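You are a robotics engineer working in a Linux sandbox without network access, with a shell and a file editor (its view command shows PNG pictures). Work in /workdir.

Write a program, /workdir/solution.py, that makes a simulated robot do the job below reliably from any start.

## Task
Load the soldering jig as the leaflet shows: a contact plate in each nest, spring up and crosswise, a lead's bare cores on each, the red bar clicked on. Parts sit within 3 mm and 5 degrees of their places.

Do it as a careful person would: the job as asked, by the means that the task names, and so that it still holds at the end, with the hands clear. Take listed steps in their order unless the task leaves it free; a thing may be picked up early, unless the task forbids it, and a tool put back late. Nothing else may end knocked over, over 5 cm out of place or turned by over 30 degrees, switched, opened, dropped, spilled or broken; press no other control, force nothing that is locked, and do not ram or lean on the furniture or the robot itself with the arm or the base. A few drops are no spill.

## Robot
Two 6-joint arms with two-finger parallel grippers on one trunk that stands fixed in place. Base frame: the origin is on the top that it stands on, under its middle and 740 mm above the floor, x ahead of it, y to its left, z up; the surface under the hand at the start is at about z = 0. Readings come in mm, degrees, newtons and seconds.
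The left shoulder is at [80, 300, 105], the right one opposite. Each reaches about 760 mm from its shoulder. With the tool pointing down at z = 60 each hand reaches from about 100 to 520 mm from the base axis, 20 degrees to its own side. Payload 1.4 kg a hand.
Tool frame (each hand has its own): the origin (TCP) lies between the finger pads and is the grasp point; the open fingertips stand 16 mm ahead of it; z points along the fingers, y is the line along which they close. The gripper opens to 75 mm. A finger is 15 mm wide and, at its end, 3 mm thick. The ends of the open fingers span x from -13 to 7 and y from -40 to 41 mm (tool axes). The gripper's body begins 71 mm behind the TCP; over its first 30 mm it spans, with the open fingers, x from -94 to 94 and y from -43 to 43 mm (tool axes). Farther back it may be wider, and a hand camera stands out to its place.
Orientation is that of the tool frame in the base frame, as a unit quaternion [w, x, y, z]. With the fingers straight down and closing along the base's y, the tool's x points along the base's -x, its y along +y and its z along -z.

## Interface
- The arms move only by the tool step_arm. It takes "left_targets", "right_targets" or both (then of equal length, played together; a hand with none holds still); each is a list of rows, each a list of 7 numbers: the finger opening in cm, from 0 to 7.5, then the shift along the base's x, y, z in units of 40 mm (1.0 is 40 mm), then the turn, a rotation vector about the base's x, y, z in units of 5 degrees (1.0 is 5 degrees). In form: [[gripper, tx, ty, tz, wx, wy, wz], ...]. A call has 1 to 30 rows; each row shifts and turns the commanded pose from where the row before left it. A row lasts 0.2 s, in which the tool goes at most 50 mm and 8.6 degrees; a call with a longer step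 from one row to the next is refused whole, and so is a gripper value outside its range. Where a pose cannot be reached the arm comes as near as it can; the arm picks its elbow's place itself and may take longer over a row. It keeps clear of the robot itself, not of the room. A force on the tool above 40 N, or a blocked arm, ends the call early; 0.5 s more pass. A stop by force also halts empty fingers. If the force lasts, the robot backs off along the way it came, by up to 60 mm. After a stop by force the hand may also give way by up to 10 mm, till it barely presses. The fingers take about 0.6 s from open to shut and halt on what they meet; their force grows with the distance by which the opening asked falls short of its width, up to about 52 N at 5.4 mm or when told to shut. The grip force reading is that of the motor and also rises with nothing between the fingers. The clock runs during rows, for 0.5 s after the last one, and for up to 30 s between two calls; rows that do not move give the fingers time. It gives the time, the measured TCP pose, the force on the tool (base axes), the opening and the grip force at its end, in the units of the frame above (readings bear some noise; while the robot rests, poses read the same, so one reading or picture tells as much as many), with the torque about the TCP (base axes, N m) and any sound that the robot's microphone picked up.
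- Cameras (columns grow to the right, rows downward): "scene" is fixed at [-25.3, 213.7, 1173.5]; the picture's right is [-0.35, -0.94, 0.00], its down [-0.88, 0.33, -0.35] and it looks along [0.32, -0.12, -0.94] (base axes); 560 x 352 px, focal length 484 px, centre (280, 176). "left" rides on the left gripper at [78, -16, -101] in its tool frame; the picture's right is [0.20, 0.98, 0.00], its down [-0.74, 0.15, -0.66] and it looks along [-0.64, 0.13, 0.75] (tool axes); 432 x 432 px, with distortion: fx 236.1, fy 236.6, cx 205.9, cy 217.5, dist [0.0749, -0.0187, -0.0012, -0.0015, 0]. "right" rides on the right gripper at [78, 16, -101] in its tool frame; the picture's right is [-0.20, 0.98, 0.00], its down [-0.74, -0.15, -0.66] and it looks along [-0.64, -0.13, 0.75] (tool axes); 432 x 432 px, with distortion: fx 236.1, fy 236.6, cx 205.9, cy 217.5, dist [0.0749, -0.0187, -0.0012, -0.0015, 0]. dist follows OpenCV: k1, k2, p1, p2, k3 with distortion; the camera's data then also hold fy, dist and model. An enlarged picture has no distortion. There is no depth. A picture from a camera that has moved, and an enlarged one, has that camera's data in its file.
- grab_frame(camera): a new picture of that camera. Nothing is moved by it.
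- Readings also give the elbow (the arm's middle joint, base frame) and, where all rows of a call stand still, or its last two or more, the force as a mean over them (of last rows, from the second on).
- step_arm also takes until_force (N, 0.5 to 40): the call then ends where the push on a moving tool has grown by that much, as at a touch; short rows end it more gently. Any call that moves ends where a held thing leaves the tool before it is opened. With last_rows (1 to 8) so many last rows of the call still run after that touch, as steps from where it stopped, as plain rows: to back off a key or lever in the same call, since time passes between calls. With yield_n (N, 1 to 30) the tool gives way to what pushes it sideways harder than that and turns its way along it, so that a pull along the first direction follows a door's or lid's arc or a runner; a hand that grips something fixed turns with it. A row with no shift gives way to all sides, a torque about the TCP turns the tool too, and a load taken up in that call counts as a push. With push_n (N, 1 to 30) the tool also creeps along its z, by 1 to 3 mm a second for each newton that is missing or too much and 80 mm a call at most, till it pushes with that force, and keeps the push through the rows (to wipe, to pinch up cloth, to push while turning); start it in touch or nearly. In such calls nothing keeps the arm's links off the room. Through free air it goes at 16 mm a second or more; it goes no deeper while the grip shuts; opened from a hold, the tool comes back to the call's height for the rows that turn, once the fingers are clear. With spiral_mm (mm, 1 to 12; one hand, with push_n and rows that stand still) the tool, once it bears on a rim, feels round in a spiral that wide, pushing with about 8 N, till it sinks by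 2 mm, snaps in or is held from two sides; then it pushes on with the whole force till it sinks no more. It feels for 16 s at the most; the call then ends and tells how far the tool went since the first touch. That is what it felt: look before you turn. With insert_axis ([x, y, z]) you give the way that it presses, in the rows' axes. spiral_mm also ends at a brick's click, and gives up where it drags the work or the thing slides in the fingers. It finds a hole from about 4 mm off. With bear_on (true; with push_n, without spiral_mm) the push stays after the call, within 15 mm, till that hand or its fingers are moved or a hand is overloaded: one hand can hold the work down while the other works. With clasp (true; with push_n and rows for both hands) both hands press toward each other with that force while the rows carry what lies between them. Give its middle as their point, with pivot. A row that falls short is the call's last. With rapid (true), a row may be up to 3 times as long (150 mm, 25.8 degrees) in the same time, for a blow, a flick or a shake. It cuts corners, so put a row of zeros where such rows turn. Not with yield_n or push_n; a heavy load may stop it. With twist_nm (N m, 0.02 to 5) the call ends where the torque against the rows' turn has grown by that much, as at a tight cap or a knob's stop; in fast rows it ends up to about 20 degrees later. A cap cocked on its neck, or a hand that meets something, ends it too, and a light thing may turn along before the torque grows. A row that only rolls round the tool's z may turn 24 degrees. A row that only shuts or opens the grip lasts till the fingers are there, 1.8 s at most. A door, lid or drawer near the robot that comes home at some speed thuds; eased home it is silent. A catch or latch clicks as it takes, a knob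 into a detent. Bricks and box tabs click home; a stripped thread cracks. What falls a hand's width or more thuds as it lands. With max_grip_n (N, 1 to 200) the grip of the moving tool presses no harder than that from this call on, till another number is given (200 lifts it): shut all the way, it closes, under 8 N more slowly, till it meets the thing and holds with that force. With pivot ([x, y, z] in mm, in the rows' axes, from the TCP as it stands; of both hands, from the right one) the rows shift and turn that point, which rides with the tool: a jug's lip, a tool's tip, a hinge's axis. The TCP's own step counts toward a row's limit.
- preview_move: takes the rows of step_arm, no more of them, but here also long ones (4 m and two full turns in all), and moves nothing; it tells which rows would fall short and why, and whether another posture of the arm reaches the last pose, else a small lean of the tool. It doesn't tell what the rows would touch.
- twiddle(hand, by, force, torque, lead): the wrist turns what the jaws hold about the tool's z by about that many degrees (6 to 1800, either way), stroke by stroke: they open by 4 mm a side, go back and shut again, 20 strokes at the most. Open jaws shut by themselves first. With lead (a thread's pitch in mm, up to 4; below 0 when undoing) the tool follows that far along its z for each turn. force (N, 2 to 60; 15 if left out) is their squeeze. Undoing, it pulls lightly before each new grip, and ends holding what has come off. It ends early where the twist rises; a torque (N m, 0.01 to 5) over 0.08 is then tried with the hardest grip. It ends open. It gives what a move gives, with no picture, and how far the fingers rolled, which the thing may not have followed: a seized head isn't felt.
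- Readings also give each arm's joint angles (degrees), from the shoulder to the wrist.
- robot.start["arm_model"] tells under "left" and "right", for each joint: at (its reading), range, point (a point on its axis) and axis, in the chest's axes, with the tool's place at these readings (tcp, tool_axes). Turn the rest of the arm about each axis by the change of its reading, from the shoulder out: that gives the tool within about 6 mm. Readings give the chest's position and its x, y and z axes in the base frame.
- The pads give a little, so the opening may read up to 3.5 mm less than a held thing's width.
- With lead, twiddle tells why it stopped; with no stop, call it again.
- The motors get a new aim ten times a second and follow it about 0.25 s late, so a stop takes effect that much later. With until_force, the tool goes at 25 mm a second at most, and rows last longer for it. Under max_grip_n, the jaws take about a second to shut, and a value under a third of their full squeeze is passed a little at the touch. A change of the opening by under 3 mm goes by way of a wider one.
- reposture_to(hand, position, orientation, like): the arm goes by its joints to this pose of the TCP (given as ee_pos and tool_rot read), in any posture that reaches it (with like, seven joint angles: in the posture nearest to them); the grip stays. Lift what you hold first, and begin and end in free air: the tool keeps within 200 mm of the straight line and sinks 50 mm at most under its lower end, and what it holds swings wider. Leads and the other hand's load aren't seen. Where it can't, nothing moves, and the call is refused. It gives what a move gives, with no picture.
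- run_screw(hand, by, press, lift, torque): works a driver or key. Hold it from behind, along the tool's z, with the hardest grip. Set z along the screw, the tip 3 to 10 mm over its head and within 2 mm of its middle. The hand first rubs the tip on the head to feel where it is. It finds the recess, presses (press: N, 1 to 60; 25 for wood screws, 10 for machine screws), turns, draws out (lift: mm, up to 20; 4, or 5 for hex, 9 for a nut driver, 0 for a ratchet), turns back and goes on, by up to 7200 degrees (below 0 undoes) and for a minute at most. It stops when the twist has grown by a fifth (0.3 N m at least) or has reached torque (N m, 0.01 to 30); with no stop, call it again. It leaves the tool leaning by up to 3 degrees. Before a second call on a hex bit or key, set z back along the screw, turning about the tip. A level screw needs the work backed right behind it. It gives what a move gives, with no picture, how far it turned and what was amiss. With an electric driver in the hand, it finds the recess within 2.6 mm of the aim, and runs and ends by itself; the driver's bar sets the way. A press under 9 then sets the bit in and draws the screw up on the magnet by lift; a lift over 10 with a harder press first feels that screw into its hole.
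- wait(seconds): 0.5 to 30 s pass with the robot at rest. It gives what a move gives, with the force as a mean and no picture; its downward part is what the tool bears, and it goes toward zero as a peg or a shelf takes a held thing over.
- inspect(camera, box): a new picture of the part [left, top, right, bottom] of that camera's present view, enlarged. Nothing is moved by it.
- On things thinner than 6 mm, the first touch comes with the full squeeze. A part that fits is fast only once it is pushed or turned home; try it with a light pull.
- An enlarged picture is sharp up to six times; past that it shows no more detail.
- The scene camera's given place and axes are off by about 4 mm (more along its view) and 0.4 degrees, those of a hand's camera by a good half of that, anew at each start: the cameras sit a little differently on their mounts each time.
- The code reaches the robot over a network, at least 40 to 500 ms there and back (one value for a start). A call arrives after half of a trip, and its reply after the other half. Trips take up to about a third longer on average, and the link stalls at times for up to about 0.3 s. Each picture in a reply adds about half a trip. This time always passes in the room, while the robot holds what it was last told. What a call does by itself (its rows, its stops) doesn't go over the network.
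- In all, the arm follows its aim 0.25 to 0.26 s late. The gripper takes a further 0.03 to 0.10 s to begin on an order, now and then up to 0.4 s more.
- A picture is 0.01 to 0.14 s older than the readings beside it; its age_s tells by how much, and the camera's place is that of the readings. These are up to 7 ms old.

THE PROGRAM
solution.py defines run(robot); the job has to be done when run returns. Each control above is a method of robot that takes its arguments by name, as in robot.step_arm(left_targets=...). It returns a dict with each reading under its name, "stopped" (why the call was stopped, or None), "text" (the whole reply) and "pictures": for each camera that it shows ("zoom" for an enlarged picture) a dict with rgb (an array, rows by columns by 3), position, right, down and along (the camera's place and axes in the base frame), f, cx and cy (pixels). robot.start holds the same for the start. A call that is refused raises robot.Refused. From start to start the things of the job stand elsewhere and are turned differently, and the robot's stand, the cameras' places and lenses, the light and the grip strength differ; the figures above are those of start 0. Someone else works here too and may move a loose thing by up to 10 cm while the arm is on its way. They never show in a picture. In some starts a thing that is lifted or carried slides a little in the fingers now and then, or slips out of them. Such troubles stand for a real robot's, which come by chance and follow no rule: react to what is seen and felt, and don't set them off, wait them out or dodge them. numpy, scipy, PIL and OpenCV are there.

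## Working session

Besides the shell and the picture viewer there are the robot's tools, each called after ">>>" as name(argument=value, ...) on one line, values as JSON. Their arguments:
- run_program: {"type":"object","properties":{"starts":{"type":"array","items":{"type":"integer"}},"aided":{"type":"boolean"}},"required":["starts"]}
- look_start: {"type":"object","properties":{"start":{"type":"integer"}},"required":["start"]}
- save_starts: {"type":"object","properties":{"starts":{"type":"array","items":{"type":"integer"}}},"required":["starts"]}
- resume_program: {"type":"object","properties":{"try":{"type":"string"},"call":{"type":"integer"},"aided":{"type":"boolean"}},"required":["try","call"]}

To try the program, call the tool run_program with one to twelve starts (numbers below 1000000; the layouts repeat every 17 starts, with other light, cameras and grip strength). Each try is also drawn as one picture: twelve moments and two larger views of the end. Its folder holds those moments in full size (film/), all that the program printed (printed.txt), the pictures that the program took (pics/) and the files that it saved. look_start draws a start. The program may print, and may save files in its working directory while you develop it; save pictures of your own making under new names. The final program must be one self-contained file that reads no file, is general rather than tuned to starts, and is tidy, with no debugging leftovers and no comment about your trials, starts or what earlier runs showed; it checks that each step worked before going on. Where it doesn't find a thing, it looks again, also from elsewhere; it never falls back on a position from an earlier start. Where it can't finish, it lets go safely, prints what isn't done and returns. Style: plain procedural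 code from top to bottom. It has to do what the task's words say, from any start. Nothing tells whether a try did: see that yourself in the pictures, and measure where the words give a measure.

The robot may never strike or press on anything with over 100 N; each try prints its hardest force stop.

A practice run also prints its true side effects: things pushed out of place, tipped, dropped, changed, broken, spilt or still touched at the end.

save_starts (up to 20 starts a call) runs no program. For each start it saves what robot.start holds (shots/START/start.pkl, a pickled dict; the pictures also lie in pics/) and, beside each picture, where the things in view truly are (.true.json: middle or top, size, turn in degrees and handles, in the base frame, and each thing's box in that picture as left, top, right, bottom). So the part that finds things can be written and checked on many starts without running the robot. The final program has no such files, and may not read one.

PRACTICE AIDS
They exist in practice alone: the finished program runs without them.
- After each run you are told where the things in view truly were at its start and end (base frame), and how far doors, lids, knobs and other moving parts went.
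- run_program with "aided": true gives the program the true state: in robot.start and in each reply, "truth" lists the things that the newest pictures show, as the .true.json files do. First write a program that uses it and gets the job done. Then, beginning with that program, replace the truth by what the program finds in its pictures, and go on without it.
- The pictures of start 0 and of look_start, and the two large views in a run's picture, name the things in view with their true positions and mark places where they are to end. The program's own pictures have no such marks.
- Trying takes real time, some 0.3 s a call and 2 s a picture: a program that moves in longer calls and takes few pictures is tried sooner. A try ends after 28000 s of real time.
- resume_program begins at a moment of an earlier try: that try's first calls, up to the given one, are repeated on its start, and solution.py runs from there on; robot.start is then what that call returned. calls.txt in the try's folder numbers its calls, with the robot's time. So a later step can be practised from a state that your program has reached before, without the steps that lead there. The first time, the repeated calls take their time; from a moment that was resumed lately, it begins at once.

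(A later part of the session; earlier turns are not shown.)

```bash
cd /workdir && ls -la . src dev runs | head -120
```

```text
.:
total 56
drwxr-xr-x  9 agent agent  4096 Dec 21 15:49 .
drwxr-xr-x 22 root  root   4096 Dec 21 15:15 ..
drwxr-xr-x  3 agent agent  4096 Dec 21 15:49 dev
drwxr-xr-x  2 agent agent  4096 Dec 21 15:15 pics
drwxr-xr-x 19 agent agent  4096 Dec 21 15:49 runs
drwxr-xr-x 19 agent agent  4096 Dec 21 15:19 shots
-rw-r--r--  1 agent agent 15929 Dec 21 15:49 solution.py
drwxr-xr-x  2 agent agent  4096 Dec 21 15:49 src
drwxr-xr-x  3 agent agent  4096 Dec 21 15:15 start0
drwxr-xr-x  2 agent agent  4096 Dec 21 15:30 tmp

dev:
total 56
drwxr-xr-x 3 agent agent  4096 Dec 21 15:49 .
drwxr-xr-x 9 agent agent  4096 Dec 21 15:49 ..
drwxr-xr-x 2 agent agent  4096 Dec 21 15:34 __pycache__
-rw-r--r-- 1 agent agent   382 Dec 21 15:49 build.py
-rw-r--r-- 1 agent agent  6115 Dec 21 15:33 geo.py
-rw-r--r-- 1 agent agent   625 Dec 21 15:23 mont.py
-rw-r--r-- 1 agent agent   715 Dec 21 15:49 rec.py
-rw-r--r-- 1 agent agent 14425 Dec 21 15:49 sol.py
-rw-r--r-- 1 agent agent   787 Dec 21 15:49 t_survey.py
-rw-r--r-- 1 agent agent  2692 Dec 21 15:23 xlib.py

runs:
total 76
drwxr-xr-x 19 agent agent 4096 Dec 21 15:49 .
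drwxr-xr-x  9 agent agent 4096 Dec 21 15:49 ..
drwxr-xr-x  3 agent agent 4096 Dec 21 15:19 002_start1
drwxr-xr-x  4 agent agent 4096 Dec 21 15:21 003_start3
drwxr-xr-x  4 agent agent 4096 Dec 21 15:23 004_start3
drwxr-xr-x  4 agent agent 4096 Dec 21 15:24 005_start3
drwxr-xr-x  4 agent agent 4096 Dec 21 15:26 006_start5
drwxr-xr-x  4 agent agent 4096 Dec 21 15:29 007_start3
drwxr-xr-x  4 agent agent 4096 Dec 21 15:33 008_start0
drwxr-xr-x  4 agent agent 4096 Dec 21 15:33 008_start2
drwxr-xr-x  4 agent agent 4096 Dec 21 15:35 009_start2
drwxr-xr-x  4 agent agent 4096 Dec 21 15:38 010_start10
drwxr-xr-x  4 agent agent 4096 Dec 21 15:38 010_start4
drwxr-xr-x  4 agent agent 4096 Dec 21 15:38 010_start6
drwxr-xr-x  4 agent agent 4096 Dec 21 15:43 011_start13
drwxr-xr-x  4 agent agent 4096 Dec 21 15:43 011_start8
drwxr-xr-x  4 agent agent 4096 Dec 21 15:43 011_start9
drwxr-xr-x  4 agent agent 4096 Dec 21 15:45 012_start15
drwxr-xr-x  4 agent agent 4096 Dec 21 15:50 013_start0

src:
total 24
drwxr-xr-x 2 agent agent  4096 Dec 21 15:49 .
drwxr-xr-x 9 agent agent  4096 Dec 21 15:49 ..
-rw-r--r-- 1 agent agent 11455 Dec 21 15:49 p1_base.py
-rw-r--r-- 1 agent agent  2970 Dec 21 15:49 p2_view.py
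```

```bash
cd /workdir && cat src/p1_base.py src/p2_view.py dev/rec.py dev/t_survey.py dev/build.py
```

```text
"""Load the soldering jig: five contact plates, five leads, then the red clamp bar.

Lengths are in mm, angles in degrees, poses are 4 x 4 matrices. All places are given in the
jig's frame: the origin on the table under its middle, x toward the nests, z up. The hand
cameras measure everything against the jig, which also corrects the arms' own readings.
"""
import itertools
from types import SimpleNamespace

import cv2
import numpy as np
from scipy.ndimage import gaussian_filter1d
from scipy.spatial.transform import Rotation

# The jig.
BASE_HALF, BASE_TOP = (142.5, 155.0), 12.0
LANES = (-100.0, -50.0, 0.0, 50.0, 100.0)
NEST_X, NEST_RADIUS, NEST_TOP, NEST_FLOOR = 118.3, 17.3, 26.1, 22.0
COMB_X, COMB_TOP = (42.7, -83.8), 36.3
RAIL_X, RAIL_TOP = -100.8, 25.3
POST_X, POST_Y, POST_TOP, PIN_TOP = 21.8, 134.1, 31.7, 50.0

# The hand. A finger's sections are: z, its two ends in x, its thickness (tool frame).
TIP_Z, WIDE_OPEN = 16.0, 75.0
FINGER = ((16, -4.5, 6, 2.5), (0, -16, 6.5, 6), (-15, -27, 7, 12), (-36, -42, 7, 25),
          (-55, -60, 7, 25))
FRICTION = np.array([0.32, 0.84, 0.54, 0.30, 0.31, 0.30])   # how far each joint trails its aim
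PICTURE = 432

RANDOM = np.random.default_rng(0)


# ---------------------------------------------------------------------------------------------
# Geometry

def pose(shift=(0, 0, 0), turn=(0, 0, 0)):
    """Pose, or array of poses, from a shift and a rotation vector."""
    shift, turn = np.broadcast_arrays(np.asarray(shift, float), np.asarray(turn, float))
    result = np.zeros(shift.shape[:-1] + (4, 4))
    rotation = Rotation.from_rotvec(np.radians(turn).reshape(-1, 3)).as_matrix()
    result[..., :3, :3] = rotation.reshape(shift.shape[:-1] + (3, 3))
    result[..., :3, 3] = shift
    result[..., 3, 3] = 1
    return result


def frame(axes, origin):
    """Pose from its three axes and its origin."""
    result = pose(origin)
    result[:3, :3] = Rotation.from_matrix(np.transpose(axes)).as_matrix()
    return result


def inverse(T):
    return np.linalg.inv(T)


def carry(T, points):
    """Points of a pose's own frame in the outer frame."""
    return np.asarray(points, float) @ np.swapaxes(T[..., :3, :3], -1, -2) + T[..., None, :3, 3]


def difference(T, start):
    """Shift and rotation vector, in outer axes, that lead from start to T."""
    rotation = T[..., :3, :3] @ np.swapaxes(start[..., :3, :3], -1, -2)
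    turn = Rotation.from_matrix(rotation.reshape(-1, 3, 3)).as_rotvec(degrees=True)
    shift = T[..., :3, 3] - start[..., :3, 3]
    return np.concatenate([shift, turn.reshape(shift.shape)], -1)


def nudged(T, change):
    """The pose shifted, and turned about its own origin, in outer axes."""
    change = np.asarray(change, float)
    result = pose(turn=change[..., 3:]) @ T
    result[..., :3, 3] = T[..., :3, 3] + change[..., :3]
    return result


def raised(T, height):
    return pose((0, 0, height)) @ T


def unit(vector):
    return vector / np.linalg.norm(vector, axis=-1, keepdims=True)


def yaw_of(T):
    return np.degrees(np.arctan2(T[..., 1, 0], T[..., 0, 0]))


def tilt_of(T):
    return np.degrees(np.arccos(np.clip(T[..., 2, 2], -1, 1)))


def wrapped(angle):
    return (angle + 180) % 360 - 180


def hand_pose(point, yaw=0.0, pitch=0.0):
    """Tool pose, fingers down. Its camera looks along yaw; pitch leans the fingers that way."""
    return pose(point, (0, 0, yaw)) @ pose(turn=(0, 180 - pitch, 0))


# ---------------------------------------------------------------------------------------------
# The arms

# What makes the true pose differ from the readings, and how large each part may be:
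# the arm's place beside the jig, joint offsets, the hand's seat, sag, and play in the joints.
ERROR_SIZE = np.array([30, 30, 3, 0.3, 0.3, 4] + [0.01, 1.0, 1.5, 2.0, 2.5, 3.5]
                      + [2, 2, 2, 0.5, 0.5, 0.5] + [0.01, 0.3, 0.3, 0.3, 0.3, 0.01]
                      + [0.1, 0.05, 0.05, 0.05, 0.1, 0.1])
ERROR_MEAN = np.array([0.0] * 24 + [0.14, 0, 0, 0, 0.05, 0.05])


def new_arm(robot, side):
    """Everything known about one arm: its chain of joints, its state and its corrections."""
    start = robot.start
    model = start["arm_model"][side]
    joints = [i for i, axis in enumerate(model["axis"]) if any(axis)]
    chest = frame(start["chest axes"], start["chest position"])
    axes = unit(np.array(model["axis"])[joints]) @ chest[:3, :3].T
    points = carry(chest, np.array(model["point"])[joints])
    screws = np.zeros((6, 4, 4))
    screws[:, :3, :3] = np.cross(np.eye(3), axes[:, None])
    screws[:, :3, 3] = np.cross(points, axes)
    zero = np.array(model["at"])[joints]
    arm = SimpleNamespace(
        robot=robot, side=side, outward=1 if side == "left" else -1, joints=joints, axes=axes,
        points=points, screws=screws, zero=zero, limits=np.array(model["range"])[joints].T,
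        tool=chest @ frame(model["tool_axes"], model["tcp"]), base=np.eye(4),
        errors=ERROR_MEAN.copy(), sightings=[], q=zero, slack=np.zeros(6), trim=np.zeros(6),
        opening=WIDE_OPEN, held=None)
    take_readings(arm, start)
    arm.aim, arm.aim_q = arm.read, arm.q
    lens = start["pictures"][side]
    arm.lens, arm.mount = lens, inverse(arm.read) @ camera_pose(lens)
    arm.camera = arm.mount.copy()
    return arm


def camera_pose(picture):
    return frame([picture["right"], picture["down"], picture["along"]], picture["position"])


def chain(arm, q):
    """Tool pose in the robot's frame as the motors see it, with the joints' axes and places."""
    angles = np.radians(q - arm.zero)[..., None, None]
    T = np.broadcast_to(np.eye(4), np.shape(q)[:-1] + (4, 4))
    axes, points = [], []
    for j, screw in enumerate(arm.screws):
        axes.append(T[..., :3, :3] @ arm.axes[j])
        points.append(T[..., :3, :3] @ arm.points[j] + T[..., :3, 3])
        angle = angles[..., j, :, :]
        T = T @ (np.eye(4) + np.sin(angle) * screw + (1 - np.cos(angle)) * (screw @ screw))
    return T @ arm.tool, np.stack(axes, -2), np.stack(points, -2)


def true_chain(arm, q, slack=0.0, errors=None):
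    """Like chain, but where the tool truly is, in the jig's frame."""
    errors = arm.errors if errors is None else errors
    place, offset, seat, sag, play = np.split(errors, 5, -1)
    T, axes, points = chain(arm, q)
    hand = T[..., :3, 3] - 44 * T[..., :3, 0] - 100 * T[..., :3, 2]
    load = np.zeros(np.shape(q))
    for mass, beyond in ((points[..., 2, :], 2), (points[..., 3, :], 3), (hand, 5)):
        lever = np.cross(mass[..., None, :] - points, (0, 0, -1))
        load[..., :beyond] += (lever * axes).sum(-1)[..., :beyond] / 300
    T, axes, points = chain(arm, q + offset + sag * load + play * slack)
    base = arm.base @ pose(place[..., :3], place[..., 3:])
    return (base @ T @ pose(seat[..., :3], seat[..., 3:]),
            axes @ np.swapaxes(base[..., :3, :3], -1, -2), carry(base, points))


def tool_pose(arm):
    return true_chain(arm, arm.q, arm.slack)[0]


def solve(arm, target, q=None, model=true_chain, rounds=9):
    """Joint angles for tool poses, and whether each pose is in reach with room to spare."""
    if q is None:
        local = inverse(arm.base) @ target
        wrist = carry(local, [(-44, 0, -166)])[..., 0, :] - arm.points[0]
        bearing = np.degrees(np.arctan2(wrist[..., 1], wrist[..., 0]))
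        roll = wrapped(np.degrees(np.arctan2(-local[..., 0, 1], local[..., 1, 1])) - bearing)
        q = np.tile([0.0, 20, 85, 65, 90, 0], target.shape[:-2] + (1,))
        q[..., 0], q[..., 5] = bearing * np.sign(arm.axes[0, 2]), roll * np.sign(arm.axes[5, 2])
    for _ in range(rounds):
        T, axes, points = model(arm, q)
        miss = difference(target, T)
        motion = np.concatenate([np.radians(np.cross(axes, T[..., None, :3, 3] - points)), axes], -1)
        normal = motion @ np.swapaxes(motion, -1, -2) + 1e-4 * np.eye(6)
        step = np.linalg.solve(normal, motion @ miss[..., None])[..., 0]
        q = q + step / np.maximum(1, np.abs(step).max(-1, keepdims=True) / 25)
    return q, (np.abs(miss).max(-1) < 0.5) & (spare(arm, q) > 2.5)


def spare(arm, q):
    """How far the joints are from the nearest end of their ranges."""
    return np.minimum(q - arm.limits[0], arm.limits[1] - q).min(-1)


def take_readings(arm, reply):
    w, x, y, z = reply[arm.side + "_tool_rot"]
    arm.read = pose(reply[arm.side + "_ee_pos"],
                    Rotation.from_quat([x, y, z, w]).as_rotvec(degrees=True))
    coarse = np.array(reply[arm.side + "_joint angles"])[arm.joints]
    q = solve(arm, arm.read, coarse, chain, 2)[0]
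    arm.slack = np.clip(arm.slack - (q - arm.q) / 0.2, -1, 1)
    arm.q, arm.width = q, reply[arm.side + "_width"]
    arm.force = np.array(reply[arm.side + "_force"])


def send(arm, path, opening=None, **options):
    """Command a list of joint vectors, one a row or more. Returns the reply and whether all ran."""
    arm.opening = arm.opening if opening is None else opening
    aims, last = [], arm.aim_q
    for q in path:
        between = chain(arm, np.linspace(last, q, 9))[0]
        steps = difference(between[1:], between[:-1])
        size = np.maximum(np.linalg.norm(steps[:, :3], axis=1) / 42,
                          np.linalg.norm(steps[:, 3:], axis=1) / 7.6).max() * 8
        aims += list(np.linspace(last, q, int(size) + 2)[1:])
        last = q
    for first in range(0, len(aims), 30):
        poses = np.concatenate([[arm.aim], chain(arm, np.array(aims[first:first + 30]))[0]])
        steps = difference(poses[1:], poses[:-1]) / (40, 40, 40, 5, 5, 5)
        rows = [[float(arm.opening) / 10] + step.tolist() for step in steps]
        reply = arm.robot.step_arm(**{arm.side + "_targets": rows}, **options)
        take_readings(arm, reply)
        if reply["stopped"] or any("out of reach" in key for key in reply):
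            arm.aim, arm.aim_q, arm.trim = arm.read, arm.q, np.zeros(6)
            return reply, False
        arm.aim, arm.aim_q = poses[-1], aims[first:first + 30][-1]
    return reply, True


def tremor(q, rows=8, size=1.6):
    """A dying tremor about q. It shakes the joints free of their friction, so they settle on q."""
    swing = FRICTION * (1, 1, -1, 1, 1, 1) * RANDOM.choice((-1, 1))
    return [q + swing * (-1) ** k * part for k, part in enumerate(np.linspace(size, 0.6, rows))] + [q]


def leading(arm, path):
    """Aims that run ahead of a path of joint vectors by what the joints trail."""
    steps = np.diff([arm.q] + list(path), axis=0)
    return list(path + FRICTION * np.tanh(steps / 0.15) + arm.trim)


def glide(arm, target, step=15.0, settle=True, opening=None):
    """Move the tool along a straight line. Returns whether it got there."""
    here = tool_pose(arm)
    change = difference(target, here)
    count = int(max(np.linalg.norm(change[:3]) / step, np.linalg.norm(change[3:]) / 6)) + 1
    line = nudged(here, np.linspace(0, 1, count + 1)[1:, None] * change)
    path = solve(arm, line, np.tile(arm.q, (count, 1)))[0]
    if spare(arm, path).min() < 0.5:
        return False
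    aims = leading(arm, path) + (tremor(path[-1] + arm.trim) if settle else [])
    done = send(arm, aims, opening)[1]
    if done and settle:
        arm.trim = np.clip(arm.trim + 0.25 * (path[-1] - arm.q), -1.5, 1.5)
    return done


def set_fingers(arm, opening, **options):
    """Open or shut the fingers where the hand stands."""
    return send(arm, [arm.aim_q] * (2 + int(abs(opening - arm.width) / 25)), opening, **options)[0]


# ---------------------------------------------------------------------------------------------
# Pictures

def finger_corners(width, grow=0.0):
    """Corners of both fingers' sections in the tool frame: finger, section, corner, xyz."""
    return np.array([[[(x, side * (width / 2 + y), z + grow) for x in (back - grow, front + grow)
                       for y in (-grow, thick + grow)] for z, back, front, thick in FINGER]
                     for side in (-1, 1)])


def to_pixels(view, points):
    """Pixel coordinates of points given in the camera's frame."""
    depth = np.maximum(points[..., 2:], 5)
    return points[..., :2] / depth * view.f + view.centre


def project(view, points):
    return to_pixels(view, carry(inverse(view.pose), points))


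def look(arm, point=None, zoom=1.0):
    """Take a picture with the hand's camera, enlarged about a point if one is given."""
    half = PICTURE / 2 / zoom
    centre = np.full(2, PICTURE / 2)
    if point is not None:
        x, y, z = carry(inverse(tool_pose(arm) @ arm.camera), [point])[0]
        ray = np.array([x, y]) / max(z, 5)
        ray *= 1 + arm.lens.get("dist", [0])[0] * min(ray @ ray, 1)
        centre = np.clip(ray * arm.lens["f"] + (arm.lens["cx"], arm.lens["cy"]), half, PICTURE - half)
    box = [int(round(edge)) for edge in (*(centre - half), *(centre + half))]
    picture = arm.robot.inspect(camera=arm.side, box=box)["pictures"]["zoom"]
    read = camera_pose(picture) @ inverse(arm.mount)
    view = SimpleNamespace(
        arm=arm, rgb=picture["rgb"], f=picture["f"], width=arm.width, slack=arm.slack,
        centre=np.array([picture["cx"], picture["cy"]]) - 0.5, maps={},
        q=solve(arm, read, arm.q, chain, 2)[0])
    place_view(view)
    return view


def place_view(view):
    """Set a view's camera pose from what is known of its arm, and mask out the hand."""
    arm = view.arm
    view.pose = true_chain(arm, view.q, view.slack)[0] @ arm.camera
    view.free = np.ones(view.rgb.shape[:2], np.uint8)
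    pieces = [finger[k:k + 2].reshape(-1, 3) for finger in finger_corners(view.width, 1.0)
              for k in range(len(FINGER) - 1)]
    pieces.append(np.array(list(itertools.product((-90, 12), (-75, 75), (-51, -130)))))
    for piece in pieces:
        corners = to_pixels(view, carry(inverse(arm.camera), piece))
        cv2.fillConvexPoly(view.free, cv2.convexHull(np.rint(corners).astype(np.int32)), 0)


def sample(image, pixels, outside=0.0):
    """Image values at an array of pixel coordinates."""
    flat = np.clip(pixels, -99, 9999).reshape(-1, 2).astype(np.float32)
    padded = np.concatenate([flat, np.zeros((-len(flat) % 1024, 2), np.float32)]).reshape(-1, 1024, 2)
    values = cv2.remap(image.astype(np.float32, copy=False), padded, None, cv2.INTER_LINEAR,
                       borderMode=cv2.BORDER_CONSTANT, borderValue=outside)
    return values.reshape((-1,) + image.shape[2:])[:len(flat)].reshape(pixels.shape[:-1] + image.shape[2:])
import pickle, time, traceback
np.set_printoptions(precision=2, suppress=True, linewidth=170)
class Rec:
    def __init__(s, robot):
        s._r=robot; s.start=robot.start; s.Refused=robot.Refused; s.log=[]; s.truth={}; s.note(robot.start); s.t=0
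    def note(s,r):
        for t in r.get('truth') or []: s.truth[(t['name'],tuple(t['centre']))]=t
        s.last_truth=r.get('truth') or getattr(s,'last_truth',None)
    def __getattr__(s,n):
        def f(**k):
            r=getattr(s._r,n)(**k); s.log.append((n,k,r)); s.note(r); s.t=r.get('t',s.t); s.reply=r; return r
        return f
    def save(s,**extra): pickle.dump(dict(start=s.start,log=s.log,truth=list(s.truth.values()),**extra),open('rec.pkl','wb'))
def run(robot):
    robot=Rec(robot)
    try:
        arms=[new_arm(robot,s) for s in ('left','right')]
        for arm in arms:
            for az,r,yaw,pitch,z in ((75,215,0,0,135),(25,215,0,0,135),(-25,215,0,0,135),(-62,235,0,0,135),(-35,385,0,0,125),(-35,385,-50,0,90),(-35,450,30,22,110),(-10,300,-45,0,90),(0,385,0,0,125),(38,385,0,0,125),(75,385,0,0,125)):
                a=np.radians(az*arm.outward); P=arm.points[0]*[1,1,0]+[r*np.cos(a),r*np.sin(a),z]
                q,ok=solve(arm,hand_pose(P,(az+yaw)*arm.outward,pitch))
                done=send(arm,[q])[1]
                if not(ok and done): print(arm.side,az,r,ok,done,q,robot.reply['text'][-400:])
                v=look(arm)
    except Exception: traceback.print_exc(); print(traceback.format_exc())
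    robot.save()
import sys,glob
src=''.join(open(f).read() for f in sorted(glob.glob('/workdir/src/p*.py')))
open('/workdir/dev/sol.py','w').write(src)
if len(sys.argv)>1 and sys.argv[1]=='final': open('/workdir/solution.py','w').write(src)
elif len(sys.argv)>1: open('/workdir/solution.py','w').write(src+'\n'+open('/workdir/dev/rec.py').read()+'\n'+open(f'/workdir/dev/{sys.argv[2]}.py').read())
```

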